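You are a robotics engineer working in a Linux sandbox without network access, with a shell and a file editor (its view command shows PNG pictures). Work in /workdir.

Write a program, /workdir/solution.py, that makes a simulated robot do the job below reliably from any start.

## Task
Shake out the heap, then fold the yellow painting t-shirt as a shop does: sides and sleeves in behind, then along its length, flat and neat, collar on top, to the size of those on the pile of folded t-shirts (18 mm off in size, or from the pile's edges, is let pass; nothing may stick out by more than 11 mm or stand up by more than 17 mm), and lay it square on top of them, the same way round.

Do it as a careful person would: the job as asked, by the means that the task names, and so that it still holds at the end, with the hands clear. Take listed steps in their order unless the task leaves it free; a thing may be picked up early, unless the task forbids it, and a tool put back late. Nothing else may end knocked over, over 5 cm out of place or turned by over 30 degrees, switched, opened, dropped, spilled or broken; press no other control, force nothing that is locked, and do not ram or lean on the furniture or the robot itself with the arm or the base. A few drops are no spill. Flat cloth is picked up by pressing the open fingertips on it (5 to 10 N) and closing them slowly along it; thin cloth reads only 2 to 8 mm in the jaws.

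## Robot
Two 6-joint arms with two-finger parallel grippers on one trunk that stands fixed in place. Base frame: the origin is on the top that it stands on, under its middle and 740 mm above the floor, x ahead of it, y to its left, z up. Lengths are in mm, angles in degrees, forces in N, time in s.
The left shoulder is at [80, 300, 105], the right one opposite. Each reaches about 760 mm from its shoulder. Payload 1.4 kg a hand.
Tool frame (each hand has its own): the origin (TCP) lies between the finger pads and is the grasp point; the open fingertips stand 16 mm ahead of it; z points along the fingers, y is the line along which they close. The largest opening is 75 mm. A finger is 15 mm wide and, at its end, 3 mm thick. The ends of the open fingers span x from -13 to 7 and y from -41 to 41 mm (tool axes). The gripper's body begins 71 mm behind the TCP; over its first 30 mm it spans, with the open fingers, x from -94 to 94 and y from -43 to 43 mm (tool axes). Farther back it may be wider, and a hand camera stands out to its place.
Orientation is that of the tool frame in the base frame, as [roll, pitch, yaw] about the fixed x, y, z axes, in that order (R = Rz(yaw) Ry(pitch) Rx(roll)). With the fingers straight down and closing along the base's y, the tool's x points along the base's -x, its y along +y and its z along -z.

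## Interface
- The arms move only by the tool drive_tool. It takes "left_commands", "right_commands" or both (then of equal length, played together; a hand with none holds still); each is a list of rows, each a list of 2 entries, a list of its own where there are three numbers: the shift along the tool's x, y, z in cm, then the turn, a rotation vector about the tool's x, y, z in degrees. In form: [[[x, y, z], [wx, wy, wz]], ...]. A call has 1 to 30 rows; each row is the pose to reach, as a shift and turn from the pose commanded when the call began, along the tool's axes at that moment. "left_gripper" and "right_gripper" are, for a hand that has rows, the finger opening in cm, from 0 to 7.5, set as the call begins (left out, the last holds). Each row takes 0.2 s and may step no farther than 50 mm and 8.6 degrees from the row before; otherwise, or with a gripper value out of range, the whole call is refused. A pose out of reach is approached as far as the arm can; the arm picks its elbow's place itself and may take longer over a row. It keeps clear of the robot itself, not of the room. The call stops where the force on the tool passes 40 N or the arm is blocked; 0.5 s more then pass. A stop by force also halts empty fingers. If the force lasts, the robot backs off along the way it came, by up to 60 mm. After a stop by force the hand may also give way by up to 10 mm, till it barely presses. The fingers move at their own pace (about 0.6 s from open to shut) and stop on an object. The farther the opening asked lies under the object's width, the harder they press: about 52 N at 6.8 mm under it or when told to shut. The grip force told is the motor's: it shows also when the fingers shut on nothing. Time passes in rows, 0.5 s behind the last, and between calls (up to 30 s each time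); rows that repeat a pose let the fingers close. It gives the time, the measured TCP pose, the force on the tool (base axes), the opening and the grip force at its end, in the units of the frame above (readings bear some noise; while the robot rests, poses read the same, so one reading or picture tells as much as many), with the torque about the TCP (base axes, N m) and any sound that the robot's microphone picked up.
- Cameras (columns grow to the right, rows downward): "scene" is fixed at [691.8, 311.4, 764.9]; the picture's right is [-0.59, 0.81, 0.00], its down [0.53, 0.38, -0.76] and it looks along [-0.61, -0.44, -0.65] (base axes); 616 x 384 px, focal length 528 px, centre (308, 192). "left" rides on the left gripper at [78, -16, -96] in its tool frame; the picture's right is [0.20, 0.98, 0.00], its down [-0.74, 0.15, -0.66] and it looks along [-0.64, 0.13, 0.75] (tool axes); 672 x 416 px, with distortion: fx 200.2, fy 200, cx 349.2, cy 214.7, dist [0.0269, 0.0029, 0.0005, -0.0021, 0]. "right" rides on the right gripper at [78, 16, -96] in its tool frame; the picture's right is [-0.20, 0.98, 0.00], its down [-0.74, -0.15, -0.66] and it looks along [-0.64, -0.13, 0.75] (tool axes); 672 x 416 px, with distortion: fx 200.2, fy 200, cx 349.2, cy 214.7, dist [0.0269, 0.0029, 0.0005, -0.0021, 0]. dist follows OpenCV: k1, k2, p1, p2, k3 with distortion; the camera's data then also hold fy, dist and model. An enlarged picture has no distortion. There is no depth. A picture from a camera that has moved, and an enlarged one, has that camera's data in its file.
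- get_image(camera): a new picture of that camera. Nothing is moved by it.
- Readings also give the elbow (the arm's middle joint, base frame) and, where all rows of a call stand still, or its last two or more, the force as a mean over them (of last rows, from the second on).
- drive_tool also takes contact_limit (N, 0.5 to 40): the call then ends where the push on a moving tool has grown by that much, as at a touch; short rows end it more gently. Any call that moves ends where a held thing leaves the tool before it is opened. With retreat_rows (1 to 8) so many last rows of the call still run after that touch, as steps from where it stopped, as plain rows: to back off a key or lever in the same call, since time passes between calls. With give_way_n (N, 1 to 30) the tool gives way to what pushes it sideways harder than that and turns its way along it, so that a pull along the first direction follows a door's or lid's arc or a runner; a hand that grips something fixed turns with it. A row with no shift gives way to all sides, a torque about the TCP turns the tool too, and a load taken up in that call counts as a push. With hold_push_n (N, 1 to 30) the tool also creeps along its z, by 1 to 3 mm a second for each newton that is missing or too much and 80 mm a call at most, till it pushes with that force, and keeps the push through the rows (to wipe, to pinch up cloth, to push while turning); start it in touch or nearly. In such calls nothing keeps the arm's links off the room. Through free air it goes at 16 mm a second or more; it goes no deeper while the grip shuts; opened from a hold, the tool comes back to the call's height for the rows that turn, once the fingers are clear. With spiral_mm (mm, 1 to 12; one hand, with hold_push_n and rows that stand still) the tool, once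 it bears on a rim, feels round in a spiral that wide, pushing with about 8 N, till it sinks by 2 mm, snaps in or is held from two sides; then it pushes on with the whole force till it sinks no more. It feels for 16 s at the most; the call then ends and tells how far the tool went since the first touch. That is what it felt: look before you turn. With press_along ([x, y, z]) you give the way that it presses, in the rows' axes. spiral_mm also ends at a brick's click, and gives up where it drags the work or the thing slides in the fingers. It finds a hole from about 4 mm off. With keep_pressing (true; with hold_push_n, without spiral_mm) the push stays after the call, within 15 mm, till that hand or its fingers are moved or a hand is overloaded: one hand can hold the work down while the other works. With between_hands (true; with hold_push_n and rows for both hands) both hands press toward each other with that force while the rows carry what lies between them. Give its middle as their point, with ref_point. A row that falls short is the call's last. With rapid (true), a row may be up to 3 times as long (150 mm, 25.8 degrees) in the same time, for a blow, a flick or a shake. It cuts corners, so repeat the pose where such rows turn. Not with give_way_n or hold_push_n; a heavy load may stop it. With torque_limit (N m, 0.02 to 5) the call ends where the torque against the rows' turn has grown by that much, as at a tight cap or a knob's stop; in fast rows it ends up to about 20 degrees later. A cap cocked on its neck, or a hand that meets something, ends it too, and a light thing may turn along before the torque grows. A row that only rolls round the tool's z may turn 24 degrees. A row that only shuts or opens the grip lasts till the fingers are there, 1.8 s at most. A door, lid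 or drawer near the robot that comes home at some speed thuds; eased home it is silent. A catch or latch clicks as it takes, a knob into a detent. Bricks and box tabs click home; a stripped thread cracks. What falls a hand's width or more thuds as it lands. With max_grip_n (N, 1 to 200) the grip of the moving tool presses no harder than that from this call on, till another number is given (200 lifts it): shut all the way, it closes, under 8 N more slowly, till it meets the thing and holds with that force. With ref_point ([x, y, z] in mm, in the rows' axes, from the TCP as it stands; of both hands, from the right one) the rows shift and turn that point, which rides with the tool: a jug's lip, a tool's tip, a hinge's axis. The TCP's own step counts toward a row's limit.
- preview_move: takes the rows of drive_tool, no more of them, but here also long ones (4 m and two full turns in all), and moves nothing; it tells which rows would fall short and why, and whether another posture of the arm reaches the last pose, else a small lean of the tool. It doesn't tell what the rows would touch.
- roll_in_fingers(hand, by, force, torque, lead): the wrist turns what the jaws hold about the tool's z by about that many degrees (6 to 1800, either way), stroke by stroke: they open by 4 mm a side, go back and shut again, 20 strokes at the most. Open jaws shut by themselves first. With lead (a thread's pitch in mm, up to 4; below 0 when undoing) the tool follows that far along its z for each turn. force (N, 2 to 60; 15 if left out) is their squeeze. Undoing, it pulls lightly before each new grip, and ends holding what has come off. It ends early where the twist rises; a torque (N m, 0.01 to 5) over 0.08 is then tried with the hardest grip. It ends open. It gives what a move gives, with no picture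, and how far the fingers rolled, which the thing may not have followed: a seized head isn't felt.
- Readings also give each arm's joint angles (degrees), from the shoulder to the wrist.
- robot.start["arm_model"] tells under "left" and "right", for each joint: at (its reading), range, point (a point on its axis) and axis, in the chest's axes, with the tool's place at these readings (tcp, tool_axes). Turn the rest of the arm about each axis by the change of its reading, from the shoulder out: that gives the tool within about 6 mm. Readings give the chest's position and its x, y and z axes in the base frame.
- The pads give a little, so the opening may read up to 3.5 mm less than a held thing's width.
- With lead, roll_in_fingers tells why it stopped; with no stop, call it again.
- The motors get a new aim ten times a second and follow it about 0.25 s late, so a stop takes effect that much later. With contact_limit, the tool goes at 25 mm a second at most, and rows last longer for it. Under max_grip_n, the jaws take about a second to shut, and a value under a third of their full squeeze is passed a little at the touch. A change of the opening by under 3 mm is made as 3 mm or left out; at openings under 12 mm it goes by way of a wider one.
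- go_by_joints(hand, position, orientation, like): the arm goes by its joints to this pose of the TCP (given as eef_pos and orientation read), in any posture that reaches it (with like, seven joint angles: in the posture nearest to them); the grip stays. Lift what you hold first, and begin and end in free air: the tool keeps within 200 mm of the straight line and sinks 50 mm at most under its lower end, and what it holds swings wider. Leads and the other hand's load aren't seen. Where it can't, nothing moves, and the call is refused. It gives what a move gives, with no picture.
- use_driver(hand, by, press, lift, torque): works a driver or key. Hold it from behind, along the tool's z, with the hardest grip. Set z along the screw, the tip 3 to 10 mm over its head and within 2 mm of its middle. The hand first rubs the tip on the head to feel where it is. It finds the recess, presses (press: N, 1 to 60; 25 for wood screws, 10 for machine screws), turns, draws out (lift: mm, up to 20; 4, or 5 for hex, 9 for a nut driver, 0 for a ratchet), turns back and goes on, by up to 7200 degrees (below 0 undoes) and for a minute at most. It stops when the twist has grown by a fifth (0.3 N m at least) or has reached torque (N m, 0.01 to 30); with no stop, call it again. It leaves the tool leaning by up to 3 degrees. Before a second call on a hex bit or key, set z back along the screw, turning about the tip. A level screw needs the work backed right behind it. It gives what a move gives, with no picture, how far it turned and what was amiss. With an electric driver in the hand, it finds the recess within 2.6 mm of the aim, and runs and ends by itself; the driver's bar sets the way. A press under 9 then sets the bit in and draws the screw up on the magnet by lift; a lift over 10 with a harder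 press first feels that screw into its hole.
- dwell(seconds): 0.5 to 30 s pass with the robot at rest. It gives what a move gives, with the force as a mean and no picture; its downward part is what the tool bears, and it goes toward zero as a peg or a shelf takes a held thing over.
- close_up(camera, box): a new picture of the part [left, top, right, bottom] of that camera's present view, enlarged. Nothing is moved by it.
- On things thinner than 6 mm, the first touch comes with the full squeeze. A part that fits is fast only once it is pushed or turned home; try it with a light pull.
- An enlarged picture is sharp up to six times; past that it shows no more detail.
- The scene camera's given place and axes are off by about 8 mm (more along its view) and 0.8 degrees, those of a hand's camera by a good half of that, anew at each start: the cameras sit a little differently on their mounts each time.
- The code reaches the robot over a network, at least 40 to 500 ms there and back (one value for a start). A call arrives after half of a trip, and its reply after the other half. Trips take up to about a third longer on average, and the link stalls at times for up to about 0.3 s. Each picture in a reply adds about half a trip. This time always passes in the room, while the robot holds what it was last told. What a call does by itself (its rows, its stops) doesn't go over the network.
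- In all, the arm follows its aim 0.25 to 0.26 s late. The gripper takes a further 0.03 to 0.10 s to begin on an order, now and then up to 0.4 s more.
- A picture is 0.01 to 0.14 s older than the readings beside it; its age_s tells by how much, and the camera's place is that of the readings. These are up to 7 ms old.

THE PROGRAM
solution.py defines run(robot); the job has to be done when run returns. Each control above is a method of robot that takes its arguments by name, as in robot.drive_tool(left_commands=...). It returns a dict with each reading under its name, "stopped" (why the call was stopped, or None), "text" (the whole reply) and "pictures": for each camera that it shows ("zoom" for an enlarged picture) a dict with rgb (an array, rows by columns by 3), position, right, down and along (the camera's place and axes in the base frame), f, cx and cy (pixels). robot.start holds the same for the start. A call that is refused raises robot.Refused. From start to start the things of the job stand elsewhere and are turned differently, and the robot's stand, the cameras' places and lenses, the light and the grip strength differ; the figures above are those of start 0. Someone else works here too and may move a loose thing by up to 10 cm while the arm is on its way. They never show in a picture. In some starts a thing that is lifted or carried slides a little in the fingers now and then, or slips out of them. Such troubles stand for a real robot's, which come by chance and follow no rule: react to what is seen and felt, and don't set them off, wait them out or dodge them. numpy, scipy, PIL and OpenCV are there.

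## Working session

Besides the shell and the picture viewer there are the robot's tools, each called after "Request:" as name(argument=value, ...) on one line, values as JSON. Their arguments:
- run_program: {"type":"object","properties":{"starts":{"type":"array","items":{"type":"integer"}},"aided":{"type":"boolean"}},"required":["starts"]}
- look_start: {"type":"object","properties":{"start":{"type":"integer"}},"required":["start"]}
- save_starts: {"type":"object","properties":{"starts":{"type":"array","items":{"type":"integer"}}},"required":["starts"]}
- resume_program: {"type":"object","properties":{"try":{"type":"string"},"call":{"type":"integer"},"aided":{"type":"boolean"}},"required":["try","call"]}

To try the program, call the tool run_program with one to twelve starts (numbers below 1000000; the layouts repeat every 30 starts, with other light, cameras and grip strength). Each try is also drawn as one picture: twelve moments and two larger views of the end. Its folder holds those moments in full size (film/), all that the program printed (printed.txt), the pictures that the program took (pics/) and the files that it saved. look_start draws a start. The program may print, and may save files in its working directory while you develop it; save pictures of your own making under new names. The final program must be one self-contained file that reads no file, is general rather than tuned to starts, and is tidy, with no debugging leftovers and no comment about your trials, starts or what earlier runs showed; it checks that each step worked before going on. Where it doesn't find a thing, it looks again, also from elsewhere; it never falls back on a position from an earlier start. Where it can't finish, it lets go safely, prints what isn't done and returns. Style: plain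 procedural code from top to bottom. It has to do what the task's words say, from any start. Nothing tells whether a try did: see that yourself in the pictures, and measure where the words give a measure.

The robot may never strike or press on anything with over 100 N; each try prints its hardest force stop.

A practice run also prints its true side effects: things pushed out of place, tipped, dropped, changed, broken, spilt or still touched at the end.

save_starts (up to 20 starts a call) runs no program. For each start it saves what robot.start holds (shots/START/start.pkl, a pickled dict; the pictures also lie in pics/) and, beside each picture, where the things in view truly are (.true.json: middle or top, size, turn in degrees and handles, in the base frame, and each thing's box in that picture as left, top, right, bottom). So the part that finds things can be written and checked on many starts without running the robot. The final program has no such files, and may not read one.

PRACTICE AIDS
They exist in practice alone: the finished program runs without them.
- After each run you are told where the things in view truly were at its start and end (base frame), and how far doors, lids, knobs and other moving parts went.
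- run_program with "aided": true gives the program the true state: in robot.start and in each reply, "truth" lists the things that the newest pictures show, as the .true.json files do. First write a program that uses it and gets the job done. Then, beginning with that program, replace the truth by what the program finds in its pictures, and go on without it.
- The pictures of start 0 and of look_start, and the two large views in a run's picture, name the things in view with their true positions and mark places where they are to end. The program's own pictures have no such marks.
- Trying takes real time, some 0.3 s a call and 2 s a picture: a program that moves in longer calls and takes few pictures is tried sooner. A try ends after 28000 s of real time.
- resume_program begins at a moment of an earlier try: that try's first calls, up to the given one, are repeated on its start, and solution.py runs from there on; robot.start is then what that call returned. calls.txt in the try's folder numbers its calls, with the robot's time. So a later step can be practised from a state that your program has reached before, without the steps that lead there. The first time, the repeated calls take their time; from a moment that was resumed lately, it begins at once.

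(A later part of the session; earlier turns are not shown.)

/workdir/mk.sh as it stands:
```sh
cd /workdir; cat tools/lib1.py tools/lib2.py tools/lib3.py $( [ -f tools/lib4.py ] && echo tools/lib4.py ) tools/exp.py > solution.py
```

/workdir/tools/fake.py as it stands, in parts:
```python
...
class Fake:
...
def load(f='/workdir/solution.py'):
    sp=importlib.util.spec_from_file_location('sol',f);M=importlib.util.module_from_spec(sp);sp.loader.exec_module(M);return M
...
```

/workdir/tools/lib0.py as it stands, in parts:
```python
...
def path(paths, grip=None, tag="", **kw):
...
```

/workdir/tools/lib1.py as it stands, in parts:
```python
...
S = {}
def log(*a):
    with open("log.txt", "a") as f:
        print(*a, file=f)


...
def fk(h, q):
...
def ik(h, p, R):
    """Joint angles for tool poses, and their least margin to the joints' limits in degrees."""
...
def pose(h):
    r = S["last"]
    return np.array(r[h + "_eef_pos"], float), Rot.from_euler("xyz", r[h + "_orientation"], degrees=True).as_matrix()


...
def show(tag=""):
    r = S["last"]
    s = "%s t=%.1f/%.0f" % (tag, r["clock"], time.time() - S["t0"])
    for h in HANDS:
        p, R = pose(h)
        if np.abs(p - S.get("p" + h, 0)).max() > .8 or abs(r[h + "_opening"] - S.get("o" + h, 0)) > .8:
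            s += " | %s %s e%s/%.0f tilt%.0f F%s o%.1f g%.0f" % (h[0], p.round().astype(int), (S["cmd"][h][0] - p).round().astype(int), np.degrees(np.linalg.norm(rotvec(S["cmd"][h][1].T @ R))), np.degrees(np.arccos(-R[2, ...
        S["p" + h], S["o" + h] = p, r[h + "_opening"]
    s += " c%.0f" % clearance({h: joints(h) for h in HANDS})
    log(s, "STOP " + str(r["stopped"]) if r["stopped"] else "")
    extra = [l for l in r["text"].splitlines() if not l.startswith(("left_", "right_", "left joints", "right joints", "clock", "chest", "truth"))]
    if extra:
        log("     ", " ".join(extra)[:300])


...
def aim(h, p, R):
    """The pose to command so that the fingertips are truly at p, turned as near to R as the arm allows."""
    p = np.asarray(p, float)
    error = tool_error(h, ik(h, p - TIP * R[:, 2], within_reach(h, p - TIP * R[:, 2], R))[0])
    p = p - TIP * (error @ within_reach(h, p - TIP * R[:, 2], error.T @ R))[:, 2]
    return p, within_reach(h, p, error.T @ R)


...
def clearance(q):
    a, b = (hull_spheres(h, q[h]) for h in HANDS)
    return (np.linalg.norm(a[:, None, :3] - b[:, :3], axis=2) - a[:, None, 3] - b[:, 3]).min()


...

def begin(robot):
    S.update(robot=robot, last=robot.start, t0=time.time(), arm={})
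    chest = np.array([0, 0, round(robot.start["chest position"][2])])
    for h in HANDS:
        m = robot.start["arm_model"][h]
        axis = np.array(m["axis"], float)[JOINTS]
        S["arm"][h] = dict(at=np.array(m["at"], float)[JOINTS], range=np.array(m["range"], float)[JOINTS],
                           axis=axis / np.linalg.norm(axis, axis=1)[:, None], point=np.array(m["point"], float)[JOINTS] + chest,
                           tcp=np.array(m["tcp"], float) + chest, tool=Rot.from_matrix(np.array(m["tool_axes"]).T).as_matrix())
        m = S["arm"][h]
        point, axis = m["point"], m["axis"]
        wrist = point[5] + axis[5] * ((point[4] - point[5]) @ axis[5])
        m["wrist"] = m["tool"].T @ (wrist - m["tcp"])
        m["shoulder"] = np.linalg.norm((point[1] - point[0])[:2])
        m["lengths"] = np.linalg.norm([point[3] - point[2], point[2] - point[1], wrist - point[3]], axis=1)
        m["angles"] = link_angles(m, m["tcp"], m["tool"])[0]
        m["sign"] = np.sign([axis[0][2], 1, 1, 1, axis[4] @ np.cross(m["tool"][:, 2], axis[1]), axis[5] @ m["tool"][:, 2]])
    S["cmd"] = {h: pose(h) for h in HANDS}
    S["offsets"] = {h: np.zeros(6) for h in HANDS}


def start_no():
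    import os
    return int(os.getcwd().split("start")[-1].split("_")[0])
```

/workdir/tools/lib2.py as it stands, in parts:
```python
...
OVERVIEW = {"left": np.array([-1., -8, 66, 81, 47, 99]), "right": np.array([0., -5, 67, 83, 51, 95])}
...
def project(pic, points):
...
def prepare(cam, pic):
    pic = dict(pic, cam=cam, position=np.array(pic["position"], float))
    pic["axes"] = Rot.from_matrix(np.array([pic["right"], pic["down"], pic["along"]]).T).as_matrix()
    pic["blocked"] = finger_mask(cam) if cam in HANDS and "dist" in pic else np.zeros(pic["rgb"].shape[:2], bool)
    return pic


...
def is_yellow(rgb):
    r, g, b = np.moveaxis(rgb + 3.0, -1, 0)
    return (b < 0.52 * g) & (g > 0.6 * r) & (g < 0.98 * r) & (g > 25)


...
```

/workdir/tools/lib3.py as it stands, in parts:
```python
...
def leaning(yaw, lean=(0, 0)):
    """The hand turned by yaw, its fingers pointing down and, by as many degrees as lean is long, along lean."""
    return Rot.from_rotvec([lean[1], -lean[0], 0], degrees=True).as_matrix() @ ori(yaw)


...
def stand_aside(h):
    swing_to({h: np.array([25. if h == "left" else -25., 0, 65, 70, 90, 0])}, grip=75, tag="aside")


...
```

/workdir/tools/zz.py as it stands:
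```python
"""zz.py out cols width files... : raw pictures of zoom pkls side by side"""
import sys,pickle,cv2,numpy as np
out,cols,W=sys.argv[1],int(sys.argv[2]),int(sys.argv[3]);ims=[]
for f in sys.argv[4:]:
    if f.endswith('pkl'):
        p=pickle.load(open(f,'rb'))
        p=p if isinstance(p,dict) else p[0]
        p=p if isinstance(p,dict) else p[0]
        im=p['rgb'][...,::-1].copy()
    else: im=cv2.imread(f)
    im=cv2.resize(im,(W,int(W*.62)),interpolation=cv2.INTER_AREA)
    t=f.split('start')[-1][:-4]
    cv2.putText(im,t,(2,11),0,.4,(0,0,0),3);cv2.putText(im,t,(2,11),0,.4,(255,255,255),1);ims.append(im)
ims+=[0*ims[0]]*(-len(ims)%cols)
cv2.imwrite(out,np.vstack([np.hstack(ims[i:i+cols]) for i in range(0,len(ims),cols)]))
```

```bash
cd /workdir; head -c 600 runs/010_start12/calls.txt; echo; grep -n "get_image" runs/010_start12/calls.txt | tr '\n' ';' | cut -c1-900; echo; grep -E "^(VIEW|hem|other|offsets|   T|half|overview)" runs/010_start12/log.txt | cut -c1-150 | head -40; ls runs/010_start12/film
```

```text
1 2.0 s drive_tool
2 2.1 s get_image
3 2.2 s get_image
4 4.3 s drive_tool
5 4.4 s get_image
6 4.5 s get_image
7 6.8 s drive_tool
8 6.9 s get_image
9 7.0 s get_image
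10 8.2 s drive_tool
11 8.3 s get_image
12 8.4 s get_image
13 10.6 s drive_tool
14 13.0 s drive_tool
15 14.4 s drive_tool
16 20.0 s drive_tool
17 20.8 s drive_tool
18 24.2 s drive_tool
19 26.4 s drive_tool
20 30.0 s drive_tool
21 31.8 s drive_tool
22 32.8 s drive_tool
23 35.2 s drive_tool
24 35.3 s get_image
25 35.4 s get_image
26 38.2 s drive_tool
27 39.6 s drive_tool
28 45.2 s drive_tool
29 46.2 s drive_tool
30 47.6 s drive_tool
3
2:2 2.1 s get_image;3:3 2.2 s get_image;5:5 4.4 s get_image;6:6 4.5 s get_image;8:8 6.9 s get_image;9:9 7.0 s get_image;11:11 8.3 s get_image;12:12 8.4 s get_image;24:24 35.3 s get_image;25:25 35.4 s get_image;37:37 60.9 s get_image;38:38 61.0 s get_image;54:54 86.2 s get_image;55:55 86.4 s get_image;70:70 118.6 s get_image;71:71 118.8 s get_image;85:85 144.9 s get_image;86:86 145.1 s get_image;101:101 172.5 s get_image;102:102 172.6 s get_image;114:114 199.9 s get_image;115:115 200.1 s get_image;127:127 222.2 s get_image;128:128 222.3 s get_image;

offsets left [-0.2  0.9 -0.2 -1.   0.2  0.1]
offsets right [-0.4  2.6 -0.6  3.8  0.1 -0.4]
overview t=8.2/18 c255 
VIEW 1 heap area 0.16
   T [[250, 142, 2], [268, 66, 1], [147, 44, 1], [318, 122, 3]] [192, -30, 2] 0.17 128.0
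overview t=35.2/493 | l [336 161 425] e[-1 -2  1]/0 tilt56 F[-2 -2 -5] o75.0 g0 | r [ 349 -161  394] e[0 0 0]/0 tilt50 F[-2  1 -1] o75.0 g0 c255 
VIEW 2 one area 0.23
   T [[293, -5, 2], [327, -23, 14], [232, 107, 19], [342, -93, 8]] [289, 114, 39] 0.22 62.0
overview t=60.8/766 | l [337 159 426] e[-1  1  1]/0 tilt56 F[ 0  0 -1] o75.0 g0 | r [ 349 -161  394] e[ 0 -1  1]/0 tilt50 F[1 0 4] o74.8 g0 c253 
VIEW 3 one area 0.34
   T [[398, -67, 2], [290, 117, 2], [318, 157, 8], [304, -279, 11]] [258, -59, 10] 0.33 54.0
half 280.79447993667065
overview t=86.2/1049 | l [337 159 425] e[-1  0  1]/0 tilt56 F[ 2 -1  2] o75.0 g0 | r [ 349 -163  394] e[0 2 0]/0 tilt50 F[2 0 2] o75.0 g0 c256 
VIEW 4 out area 0.69
   T [[227, -232, 2], [238, 100, 4], [511, 215, 10], [503, -295, 9]] [410, -42, 10] 0.68 35.0
other hem 2.1 [223.93400021  94.83846665] [ 223.34926603 -235.78065694]
half 174.5051751401526
overview t=118.5/1398 | l [337 160 426] e[-1  0  1]/0 tilt56 F[-1  0 -1] o75.0 g0 | r [ 349 -162  395] e[0 1 0]/0 tilt51 F[-2  2 -2] o75.0 g0 c255 
VIEW 5 hem area 0.91
   T [[153, -206, 2], [138, 129, 4], [514, 200, 8], [536, -216, 10]] [573, 12, -27] 0.88 34.0
hem 1.2 paint 0.0 (array([129., -39.]), 7, 178, [np.float64(336.0), np.float64(3688.0)])
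half 173.83946809550912
overview t=144.9/1552 | l [336 160 429] e[ 0 -1 -3]/1 tilt57 F[ 0  0 -1] o75.0 g0 | r [ 348 -162  396] e[ 1  0 -2]/1 tilt50 F[1 0 0] o75.0 g0 c255 
VIEW 6 hem area 0.85
   T [[192, -189, 29], [174, 115, 21], [530, 168, 7], [525, -232, 5]] [574, -11, -30] 0.83 29.0
hem 0.8 paint 0.0 (array([160., -35.]), 5, 178, [np.float64(196.0), np.float64(3352.0)])
half 185.65137926836684
overview t=172.4/1709 | l [334 160 428] e[ 2 -1 -2]/1 tilt56 F[1 0 1] o75.0 g0 | r [ 347 -160  396] e[ 2 -2 -2]/1 tilt51 F[-3  1 -5] o74.8 g0 c253 
VIEW 7 hem area 0.87
   T [[189, -207, 28], [199, 114, 18], [522, 157, 6], [507, -256, 4]] [575, -42, -21] 0.85 31.0
hem 1.4 paint 0.0 (array([148., -47.]), 3, 176, [np.float64(708.0), np.float64(3632.0)])
other hem 1.7 [514.90850671 172.34146704] [166.51803642 126.12581527]
overview t=199.8/1881 | l [334 159 429] e[ 2  1 -3]/1 tilt57 F[-1 -1 -4] o74.6 g0 | r [ 346 -161  396] e[ 3 -1 -1]/1 tilt50 F[-1  0 -2] o74.8 g0 c252 
VIEW 8 one area 0.38
   T [[335, -290, 26], [266, -7, 34], [294, 188, 1], [321, -47, 7]] [382, 33, 1] 0.37 54.0
overview t=222.1/2014 | l [337 158 429] e[-1  1 -3]/1 tilt57 F[1 0 2] o75.0 g0 | r [ 347 -160  396] e[ 2 -2 -2]/1 tilt51 F[0 0 3] o75.0 g0 c251 
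VIEW 9 one area 0.31
   T [[325, -286, 19], [286, 22, 63], [243, 78, 1], [330, -6, 7]] [411, 98, 5] 0.3 77.0
00_0s.png
01_20s.png
02_38s.png
03_51s.png
04_70s.png
05_90s.png
06_115s.png
07_140s.png
08_167s.png
09_186s.png
10_218s.png
11_243s.png
```

```bash
cd /workdir; python tools/zz.py view/a.png 3 560 $(ls runs/010_start19/film/*.png | tail -3) $(ls runs/010_start15/film/*.png | tail -3)
```

```text
(no output)
```

View /workdir/runs/010_start19/film.png

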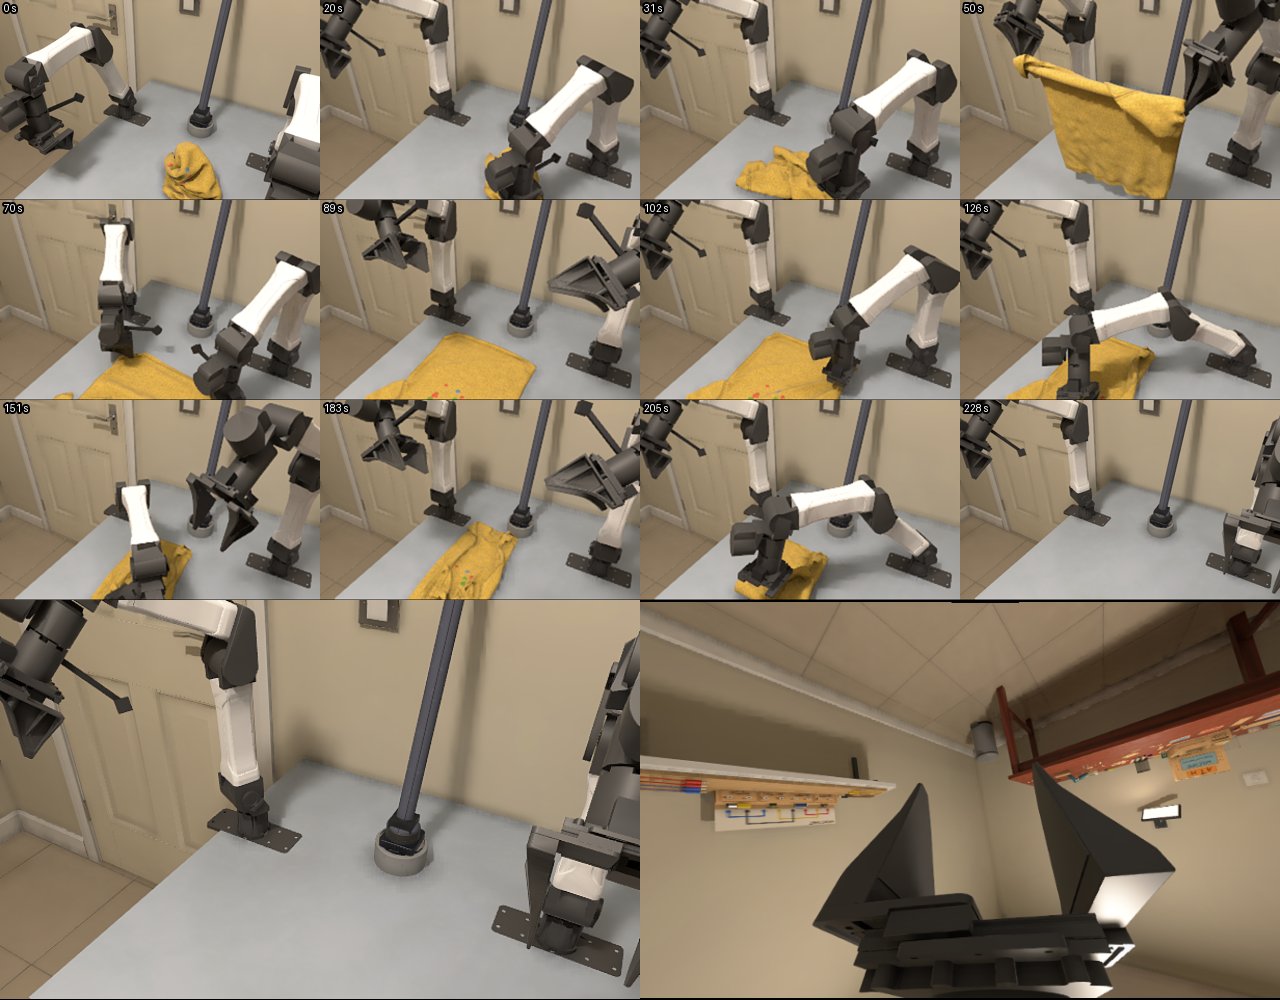

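```bash
cd /workdir; cat > tools/st.py <<'E'
"""height map by plane sweep from two pictures"""
import sys,pickle,numpy as np,cv2
sys.path.insert(0,'/workdir/tools')
import fake
M=fake.load()
def sweep(a,b,x0,y0,w,h,c=1.5,zs=np.arange(-12,90,1.5),win=5):
    x,y=np.meshgrid(x0-c*np.arange(int(h/c)),y0-c*np.arange(int(w/c)),indexing='ij')
    gs=[]
    for p in (a,b):
        g=np.log(p['rgb'].astype(np.float32).sum(2)+20);g=cv2.GaussianBlur(g,(0,0),.7);gs.append(g)
    sc=[];cols=[]
    for z in zs:
        r=[]
        for p,g in zip((a,b),gs):
            u,v=M.project(p,np.stack([x,y,0*x+z],-1));m=cv2.remap(g,u,v,cv2.INTER_LINEAR)
            m=m-cv2.GaussianBlur(m,(0,0),3);m=m/np.sqrt(cv2.GaussianBlur(m*m,(0,0),3)+1e-5);r.append(m)
            if p is a: cols.append(cv2.remap(p['rgb'],u,v,cv2.INTER_LINEAR))
        sc.append(cv2.GaussianBlur(r[0]*r[1],(0,0),win))
    sc=np.array(sc);k=sc.argmax(0)
    return zs[k],sc.max(0),np.take_along_axis(np.array(cols),k[None,...,None],0)[0]
def paint(z,s,col,lo=0,hi=60):
    im=cv2.applyColorMap(np.uint8(np.clip((z-lo)/(hi-lo),0,1)*255),cv2.COLORMAP_TURBO);im[~M.is_yellow(col.astype(float))]=128;im[s<.12]//=3
    return np.hstack([col[...,::-1],im])
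if __name__=='__main__':
    out=[]
    for fa,fb in zip(sys.argv[1::2],sys.argv[2::2]):
        a,b=[pickle.load(open(f,'rb')) for f in (fa,fb)];print(a['rgb'].shape,a['f'])
        z,s,col=sweep(a,b,590,130,350,490);out.append(paint(z,s,col));print(np.median(s[M.is_yellow(col.astype(float))]))
    cv2.imwrite('/workdir/view/a.png',cv2.resize(np.hstack(out),None,fx=1.2,fy=1.2))
E
python tools/st.py runs/010_start14/0[78]_zoom*.pkl runs/010_start15/0[89]_zoom*.pkl runs/010_start19/0[78]_zoom*.pkl
```

```text
(416, 672, 3) 287.0
0.31347802
(416, 672, 3) 287.0
0.35012943
(416, 672, 3) 287.0
0.29231519
```

View /workdir/view/a.png

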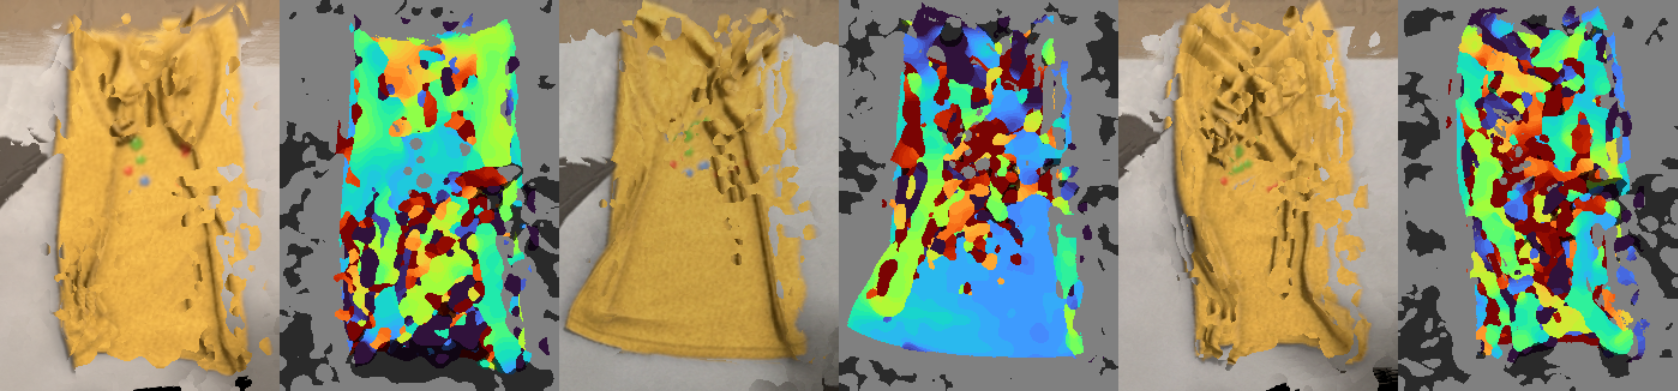

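```bash
cd /workdir; cat > tools/st.py <<'E'
"""height map by plane sweep from two pictures"""
import sys,pickle,numpy as np,cv2
sys.path.insert(0,'/workdir/tools')
import fake
M=fake.load()
def stack(p,x,y,zs):
    g=cv2.GaussianBlur(np.log(p['rgb'].astype(np.float32).sum(2)+20),(0,0),.6);out=[];cols=[]
    for z in zs:
        u,v=M.project(p,np.stack([x,y,0*x+z],-1));m=cv2.remap(g,u,v,cv2.INTER_LINEAR)
        m=m-cv2.GaussianBlur(m,(0,0),2.5);out.append(m/np.sqrt(cv2.GaussianBlur(m*m,(0,0),3)+1e-5));cols.append(cv2.remap(p['rgb'],u,v,cv2.INTER_LINEAR))
    return np.array(out),np.array(cols)
def score(A,B,win): return np.array([cv2.GaussianBlur(m,(0,0),win) for m in A*B])
def sweep(a,b,x0,y0,w,h,c=1.5,zs=np.arange(-10,80,1.5),win=4):
    x,y=np.meshgrid(x0-c*np.arange(int(h/c)),y0-c*np.arange(int(w/c)),indexing='ij')
    A,cols=stack(a,x,y,zs);B,_=stack(b,x,y,zs);yel=M.is_yellow(cols[np.argmin(abs(zs-zs[0]-22))].astype(float))
    base=(b['position']-a['position'])[:2];ax=int(abs(base[0])>abs(base[1]))
    ds=np.arange(-9,10);sc=np.array([score(A,np.roll(B,d,1+ax),7).max(0) for d in ds])
    sel=yel&(np.arange(x.shape[0])[:,None]%6==0)&(np.arange(x.shape[1])%6==0)
    d,wt=ds[sc.argmax(0)][sel],np.maximum(sc.max(0)[sel]-.25,0)**2
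    G=lambda x,y:np.stack([x*0+1,(x-x0+h/2)/200,(y-y0+w/2)/200],-1)
    k=np.array([np.median(d[wt>np.median(wt)]),0,0])
    for s in (4,3,2,1,1,.7,.7):
        ww=wt/(1+((G(x[sel],y[sel])@k-d)/s)**2)**2;g=G(x[sel],y[sel]);k=np.linalg.solve(g.T@(g*ww[:,None])+1e-6*np.eye(3),g.T@(ww*d))
    off=c*G(x,y)@k
    B,_=stack(b,x+off*(ax==0),y+off*(ax==1),zs);sc=score(A,B,win);sc=sc+.6*score(A,B,2.2*win);k=sc.argmax(0)
    return zs[k],sc.max(0)/1.6,np.take_along_axis(cols,k[None,...,None],0)[0]
def paint(z,s,col,lo=0,hi=60):
    im=cv2.applyColorMap(np.uint8(np.clip((z-lo)/(hi-lo),0,1)*255),cv2.COLORMAP_TURBO);im[~M.is_yellow(col.astype(float))]=128;im[s<.22]=60
    bar=cv2.applyColorMap(np.uint8(np.tile(np.linspace(0,255,im.shape[1]),(8,1))),cv2.COLORMAP_TURBO);bar[:,np.int32(np.arange(0,hi-lo,10)/(hi-lo)*im.shape[1])]=255;im[:8]=bar
    return np.hstack([col[...,::-1],im])
if __name__=='__main__':
    out=[]
    for fa,fb in zip(sys.argv[1::2],sys.argv[2::2]):
        a,b=[pickle.load(open(f,'rb')) for f in (fa,fb)]
        z,s,col=sweep(a,b,590,130,350,490);out.append(paint(z,s,col));print(np.median(s[M.is_yellow(col.astype(float))]))
    cv2.imwrite('/workdir/view/a.png',cv2.resize(np.hstack(out),None,fx=1.2,fy=1.2))
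E
time python tools/st.py runs/010_start14/0[78]_zoom*.pkl runs/010_start15/0[89]_zoom*.pkl runs/010_start19/0[78]_zoom*.pkl
```

```text
0.48495603
0.54597706
0.461092
real	0m5.113s
user	0m4.981s
sys	0m0.332s
```

View /workdir/view/a.png

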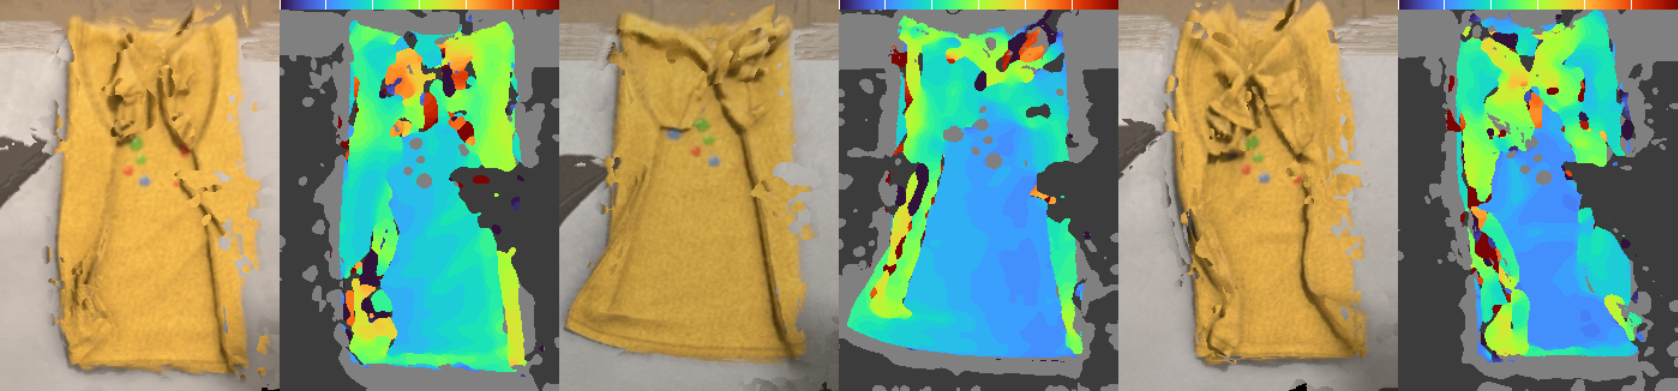

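```bash
cd /workdir; cat > tools/views3.py <<'E'
import sys;sys.path.insert(0,'/workdir/tools')
import fake,numpy as np
M=fake.load();F=fake.Fake(M,0);M.begin(F)
def cam(h):
    pic=M.prepare(h,F.start['pictures'][h]);p,R=M.pose(h)
    return pic,R.T@(pic['position']-p),R.T@pic['axes']
CAM={h:cam(h) for h in M.HANDS}
def view(h,q):
    pic,t,A=CAM[h];p,R=M.fk(h,q)[:2];return dict(pic,position=p+R@t,axes=R@A),p,R
import cv2
DT={}
for h in M.HANDS:
    free=(~CAM[h][0]['blocked']).astype(np.uint8);free[0]=free[-1]=0;free[:,0]=free[:,-1]=0;DT[h]=cv2.distanceTransform(free,cv2.DIST_L2,3)
def rate(h,q,pts,want):
    pic,p,R=view(h,q);u,v=M.project(pic,pts)
    d=DT[h][np.clip(v,0,415).astype(int),np.clip(u,0,671).astype(int)]
    rg=M.S['arm'][h]['range'];m=min((q-rg[:,0]).min(),(rg[:,1]-q).min())
    return np.minimum(d-9,0).mean()*30-np.linalg.norm(pic['position']-want)/10+min(m-6,0)*5+min(p[2]-200,0)/2,(d>3).mean(),pic['position'].round(),p.round()
def search(h,box,z,want,q0):
    x,y=np.meshgrid(np.linspace(box[0],box[1],14),np.linspace(box[2],box[3],14));pts=np.c_[x.ravel(),y.ravel(),0*x.ravel()+z]
    rng=np.random.default_rng(0);res=[]
    for k in range(4):
        q=np.array(q0,float);best=rate(h,q,pts,want)
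        for i in range(1500):
            c=q+rng.normal(0,1,6)*rng.choice([1,3,10,25]);r=rate(h,c,pts,want)
            if r[0]>best[0]: q,best=c,r
        res.append((best,q.round()))
    for b,q in sorted(res,key=lambda t:-t[0][0])[:2]: print(h,q.tolist(),round(b[0],1),b[1:])
if __name__=='__main__':
    for h in M.HANDS: print(view(h,M.OVERVIEW[h])[0]['position'].round())
    search('left',(50,570,-185,105),15,[310,130,430],M.OVERVIEW['left'])
    search('right',(50,570,-185,105),15,[310,-210,430],M.OVERVIEW['right'])
    print('pile')
    search('left',(180,520,230,560),50,[350,540,450],[30,0,66,81,47,99])
    search('left',(180,520,230,560),50,[350,400,500],[10,0,66,81,47,99])
    search('left',(180,520,230,560),50,[350,250,450],[-10,0,66,81,130,-99])
    search('right',(180,520,230,560),50,[350,100,450],[50,20,66,81,47,99])
E
python tools/views3.py
```

```text
[277. 169. 538.]
[ 298. -163.  507.]
left [6.0, -7.0, 82.0, 82.0, 60.0, 98.0] -1.8 (np.float64(1.0), array([315., 135., 433.]), array([339., 149., 309.]))
left [3.0, -9.0, 86.0, 80.0, 58.0, 96.0] -2.4 (np.float64(1.0), array([310., 149., 430.]), array([336., 161., 306.]))
right [-12.0, -12.0, 88.0, 82.0, 54.0, 89.0] -2.8 (np.float64(0.9948979591836735), array([ 312., -210.,  427.]), array([ 341., -224.,  307.]))
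right [-12.0, -12.0, 89.0, 82.0, 54.0, 88.0] -2.9 (np.float64(0.9948979591836735), array([ 307., -211.,  426.]), array([ 336., -225.,  306.]))
pile
left [-74.0, -10.0, 92.0, 82.0, 61.0, 102.0] -31.8 (np.float64(0.9285714285714286), array([265., 520., 396.]), array([249., 527., 270.]))
left [-105.0, 0.0, 99.0, 82.0, 41.0, 70.0] -32.4 (np.float64(0.9744897959183674), array([122., 573., 362.]), array([139., 587., 237.]))
left [-81.0, -22.0, 95.0, 82.0, 61.0, 101.0] -34.7 (np.float64(0.9387755102040817), array([226., 483., 428.]), array([212., 509., 305.]))
left [-24.0, -34.0, 73.0, 81.0, 78.0, 73.0] -35.8 (np.float64(0.9693877551020408), array([178., 205., 474.]), array([245., 300., 424.]))
left [36.0, 9.0, 84.0, 82.0, 138.0, -82.0] -45.2 (np.float64(0.8724489795918368), array([362., 241., 379.]), array([406., 235., 260.]))
left [-21.0, -62.0, 83.0, 80.0, 105.0, -88.0] -50.0 (np.float64(0.9795918367346939), array([-62., 400., 436.]), array([ 65., 393., 433.]))
right [36.0, 26.0, 54.0, 82.0, 40.0, 112.0] -5.5 (np.float64(1.0), array([340.,  55., 426.]), array([318.,  76., 306.]))
right [37.0, 23.0, 60.0, 80.0, 40.0, 112.0] -5.8 (np.float64(1.0), array([330.,  55., 418.]), array([303.,  75., 299.]))
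```

```bash
cd /workdir; cp tools/exp.py tools/exp010.py; sed -i 's/np.array(\[25. if h == "left" else -25., 0, 65, 70, 90, 0\])/np.array([-25., 0, 65, 70, 90, 0])/' tools/lib3.py
python - <<'E'
s=open('tools/lib1.py').read()
s=s.replace('''    extra = [l for l in r["text"].splitlines() if not l.startswith(("left_",''','''    extra = [l for l in r["text"].splitlines() if not l.startswith(("stops so far", "left_",''')
s=s.replace('''def begin(robot):
    S.update(robot=robot, last=robot.start, t0=time.time(), arm={})
''','''def begin(robot):
    S.update(robot=robot, last=robot.start, t0=time.time(), arm={})
    if "arm_model" not in robot.start:
        import pickle
        robot.start["arm_model"] = pickle.load(open("/workdir/shots/%d/start.pkl" % (start_no() % 30), "rb"))["arm_model"]
''')
open('tools/lib1.py','w').write(s)
E
cat > /tmp/a.py <<'E'
import sys;sys.path.insert(0,'/workdir/tools')
from views3 import *
for q0 in ([-40,0,70,80,50,100],[-60,10,80,80,50,100],[0,-40,70,80,90,0],[-20,20,50,80,50,100]):
    search('left',(190,510,240,550),50,[330,560,430],q0)
for lean in (20,28,35):
  for x,z,lx in ((85,5,0),(150,5,0),(150,200,0),(100,200,0),(300,240,0),(300,15,45),(420,200,0),(520,20,0),(520,20,-15),(530,5,0),(540,180,30),(100,15,40)):
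    q={};t=[]
    for h,s in zip(M.HANDS,(1,-1)):
        p,R=M.aim(h,[x,-40+s*80,z],M.leaning(-90*s,(lx,-s*lean)));q[h],m=M.ik(h,p,R);t+=[(R[:,2]*100).round().tolist(),round(m)]
    print(lean,x,z,lx,round(M.clearance(q)),t)
E
sh mk.sh; python /tmp/a.py; for s in 14 19 20 15; do grep get_image runs/010_start$s/calls.txt | awk 'NR>6 && NR%2==0' | cut -d' ' -f1,2 | tr '\n' ';'; echo; done
```

```text
left [-76.0, -11.0, 87.0, 82.0, 65.0, 104.0] -26.1 (np.float64(0.9387755102040817), array([256., 530., 416.]), array([234., 546., 292.]))
left [-82.0, 5.0, 73.0, 82.0, 51.0, 88.0] -26.5 (np.float64(0.9387755102040817), array([239., 575., 437.]), array([242., 607., 314.]))
left [-84.0, 17.0, 71.0, 82.0, 49.0, 85.0] -24.5 (np.float64(0.9591836734693877), array([233., 636., 385.]), array([238., 649., 259.]))
left [-92.0, 11.0, 81.0, 81.0, 47.0, 81.0] -25.7 (np.float64(0.9693877551020408), array([186., 624., 377.]), array([194., 636., 251.]))
left [-49.0, -57.0, 108.0, 81.0, 81.0, -51.0] -41.2 (np.float64(1.0), array([ 10., 354., 277.]), array([130., 392., 266.]))
left [-30.0, -66.0, 123.0, 72.0, 87.0, -34.0] -42.8 (np.float64(1.0), array([ 30., 342., 216.]), array([153., 373., 213.]))
left [-97.0, 24.0, 77.0, 82.0, 43.0, 78.0] -25.4 (np.float64(0.9948979591836735), array([150., 682., 331.]), array([167., 678., 206.]))
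left [-91.0, 27.0, 70.0, 82.0, 45.0, 84.0] -25.4 (np.float64(0.9846938775510204), array([191., 696., 338.]), array([204., 691., 212.]))
20 85 5 0 45 [[-0.0, -33.0, -94.0], 39, [-0.0, 33.0, -94.0], 26]
20 150 5 0 45 [[-0.0, -34.0, -94.0], 43, [-0.0, 33.0, -94.0], 30]
20 150 200 0 47 [[-0.0, -34.0, -94.0], 10, [0.0, 35.0, -94.0], 5]
20 100 200 0 47 [[-0.0, -34.0, -94.0], 10, [0.0, 35.0, -94.0], 6]
20 300 240 0 73 [[10.0, -45.0, -89.0], 6, [14.0, 44.0, -89.0], 5]
20 300 15 45 38 [[69.0, -31.0, -65.0], 33, [69.0, 30.0, -66.0], 17]
20 420 200 0 66 [[13.0, -44.0, -89.0], 6, [13.0, 41.0, -90.0], 6]
20 520 20 0 49 [[3.0, -36.0, -93.0], 8, [0.0, 34.0, -94.0], 17]
20 520 20 -15 70 [[-3.0, -46.0, -89.0], 8, [-9.0, 40.0, -91.0], 7]
20 530 5 0 50 [[5.0, -37.0, -93.0], 8, [0.0, 34.0, -94.0], 18]
20 540 180 30 44 [[49.0, -33.0, -80.0], 20, [49.0, 33.0, -81.0], 35]
20 100 15 40 39 [[63.0, -31.0, -71.0], 42, [63.0, 31.0, -71.0], 29]
28 85 5 0 77 [[-0.0, -46.0, -89.0], 31, [-0.0, 46.0, -89.0], 20]
28 150 5 0 78 [[-0.0, -46.0, -89.0], 35, [-1.0, 46.0, -89.0], 24]
28 150 200 0 78 [[-0.0, -46.0, -89.0], 18, [-1.0, 46.0, -89.0], 10]
28 100 200 0 77 [[-0.0, -46.0, -89.0], 18, [-0.0, 46.0, -89.0], 11]
28 300 240 0 94 [[4.0, -51.0, -86.0], 6, [9.0, 54.0, -84.0], 6]
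28 300 15 45 68 [[68.0, -42.0, -60.0], 25, [68.0, 42.0, -61.0], 11]
28 420 200 0 91 [[6.0, -51.0, -86.0], 5, [8.0, 51.0, -86.0], 6]
28 520 20 0 80 [[1.0, -47.0, -88.0], 13, [0.0, 47.0, -88.0], 22]
28 520 20 -15 96 [[-9.0, -55.0, -83.0], 5, [-12.0, 51.0, -85.0], 6]
28 530 5 0 80 [[1.0, -47.0, -88.0], 10, [0.0, 47.0, -88.0], 23]
28 540 180 30 75 [[48.0, -45.0, -75.0], 34, [48.0, 45.0, -75.0], 41]
28 100 15 40 69 [[62.0, -43.0, -66.0], 34, [62.0, 42.0, -66.0], 23]
35 85 5 0 106 [[-0.0, -57.0, -82.0], 24, [-0.0, 56.0, -83.0], 14]
35 150 5 0 106 [[-0.0, -57.0, -82.0], 28, [-1.0, 57.0, -82.0], 19]
35 150 200 0 106 [[-0.0, -57.0, -82.0], 25, [-1.0, 57.0, -82.0], 14]
35 100 200 0 106 [[-0.0, -57.0, -82.0], 25, [-0.0, 56.0, -83.0], 15]
35 300 240 0 112 [[-0.0, -57.0, -82.0], 8, [4.0, 60.0, -80.0], 5]
35 300 15 45 94 [[66.0, -51.0, -55.0], 19, [66.0, 51.0, -55.0], 6]
35 420 200 0 113 [[1.0, -58.0, -81.0], 5, [5.0, 60.0, -80.0], 6]
35 520 20 0 108 [[0.0, -58.0, -82.0], 24, [0.0, 57.0, -82.0], 26]
35 520 20 -15 121 [[-12.0, -63.0, -76.0], 7, [-14.0, 61.0, -78.0], 7]
35 530 5 0 108 [[1.0, -58.0, -82.0], 21, [0.0, 57.0, -82.0], 27]
35 540 180 30 102 [[47.0, -55.0, -69.0], 46, [47.0, 55.0, -69.0], 46]
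35 100 15 40 96 [[60.0, -52.0, -60.0], 27, [61.0, 52.0, -60.0], 17]
12 8.6;25 31.7;41 58.8;57 83.0;73 106.3;88 128.0;100 143.5;110 158.8;123 179.1;
12 9.3;25 33.7;41 63.0;57 89.0;73 129.8;89 156.3;101 183.0;111 200.3;124 227.9;
12 9.8;25 37.1;41 70.2;57 98.4;74 128.5;90 154.1;105 182.6;121 211.2;137 241.6;
12 10.0;25 38.7;41 64.8;58 98.6;75 130.9;90 155.8;105 180.9;117 199.1;127 216.9;140 239.4;
```

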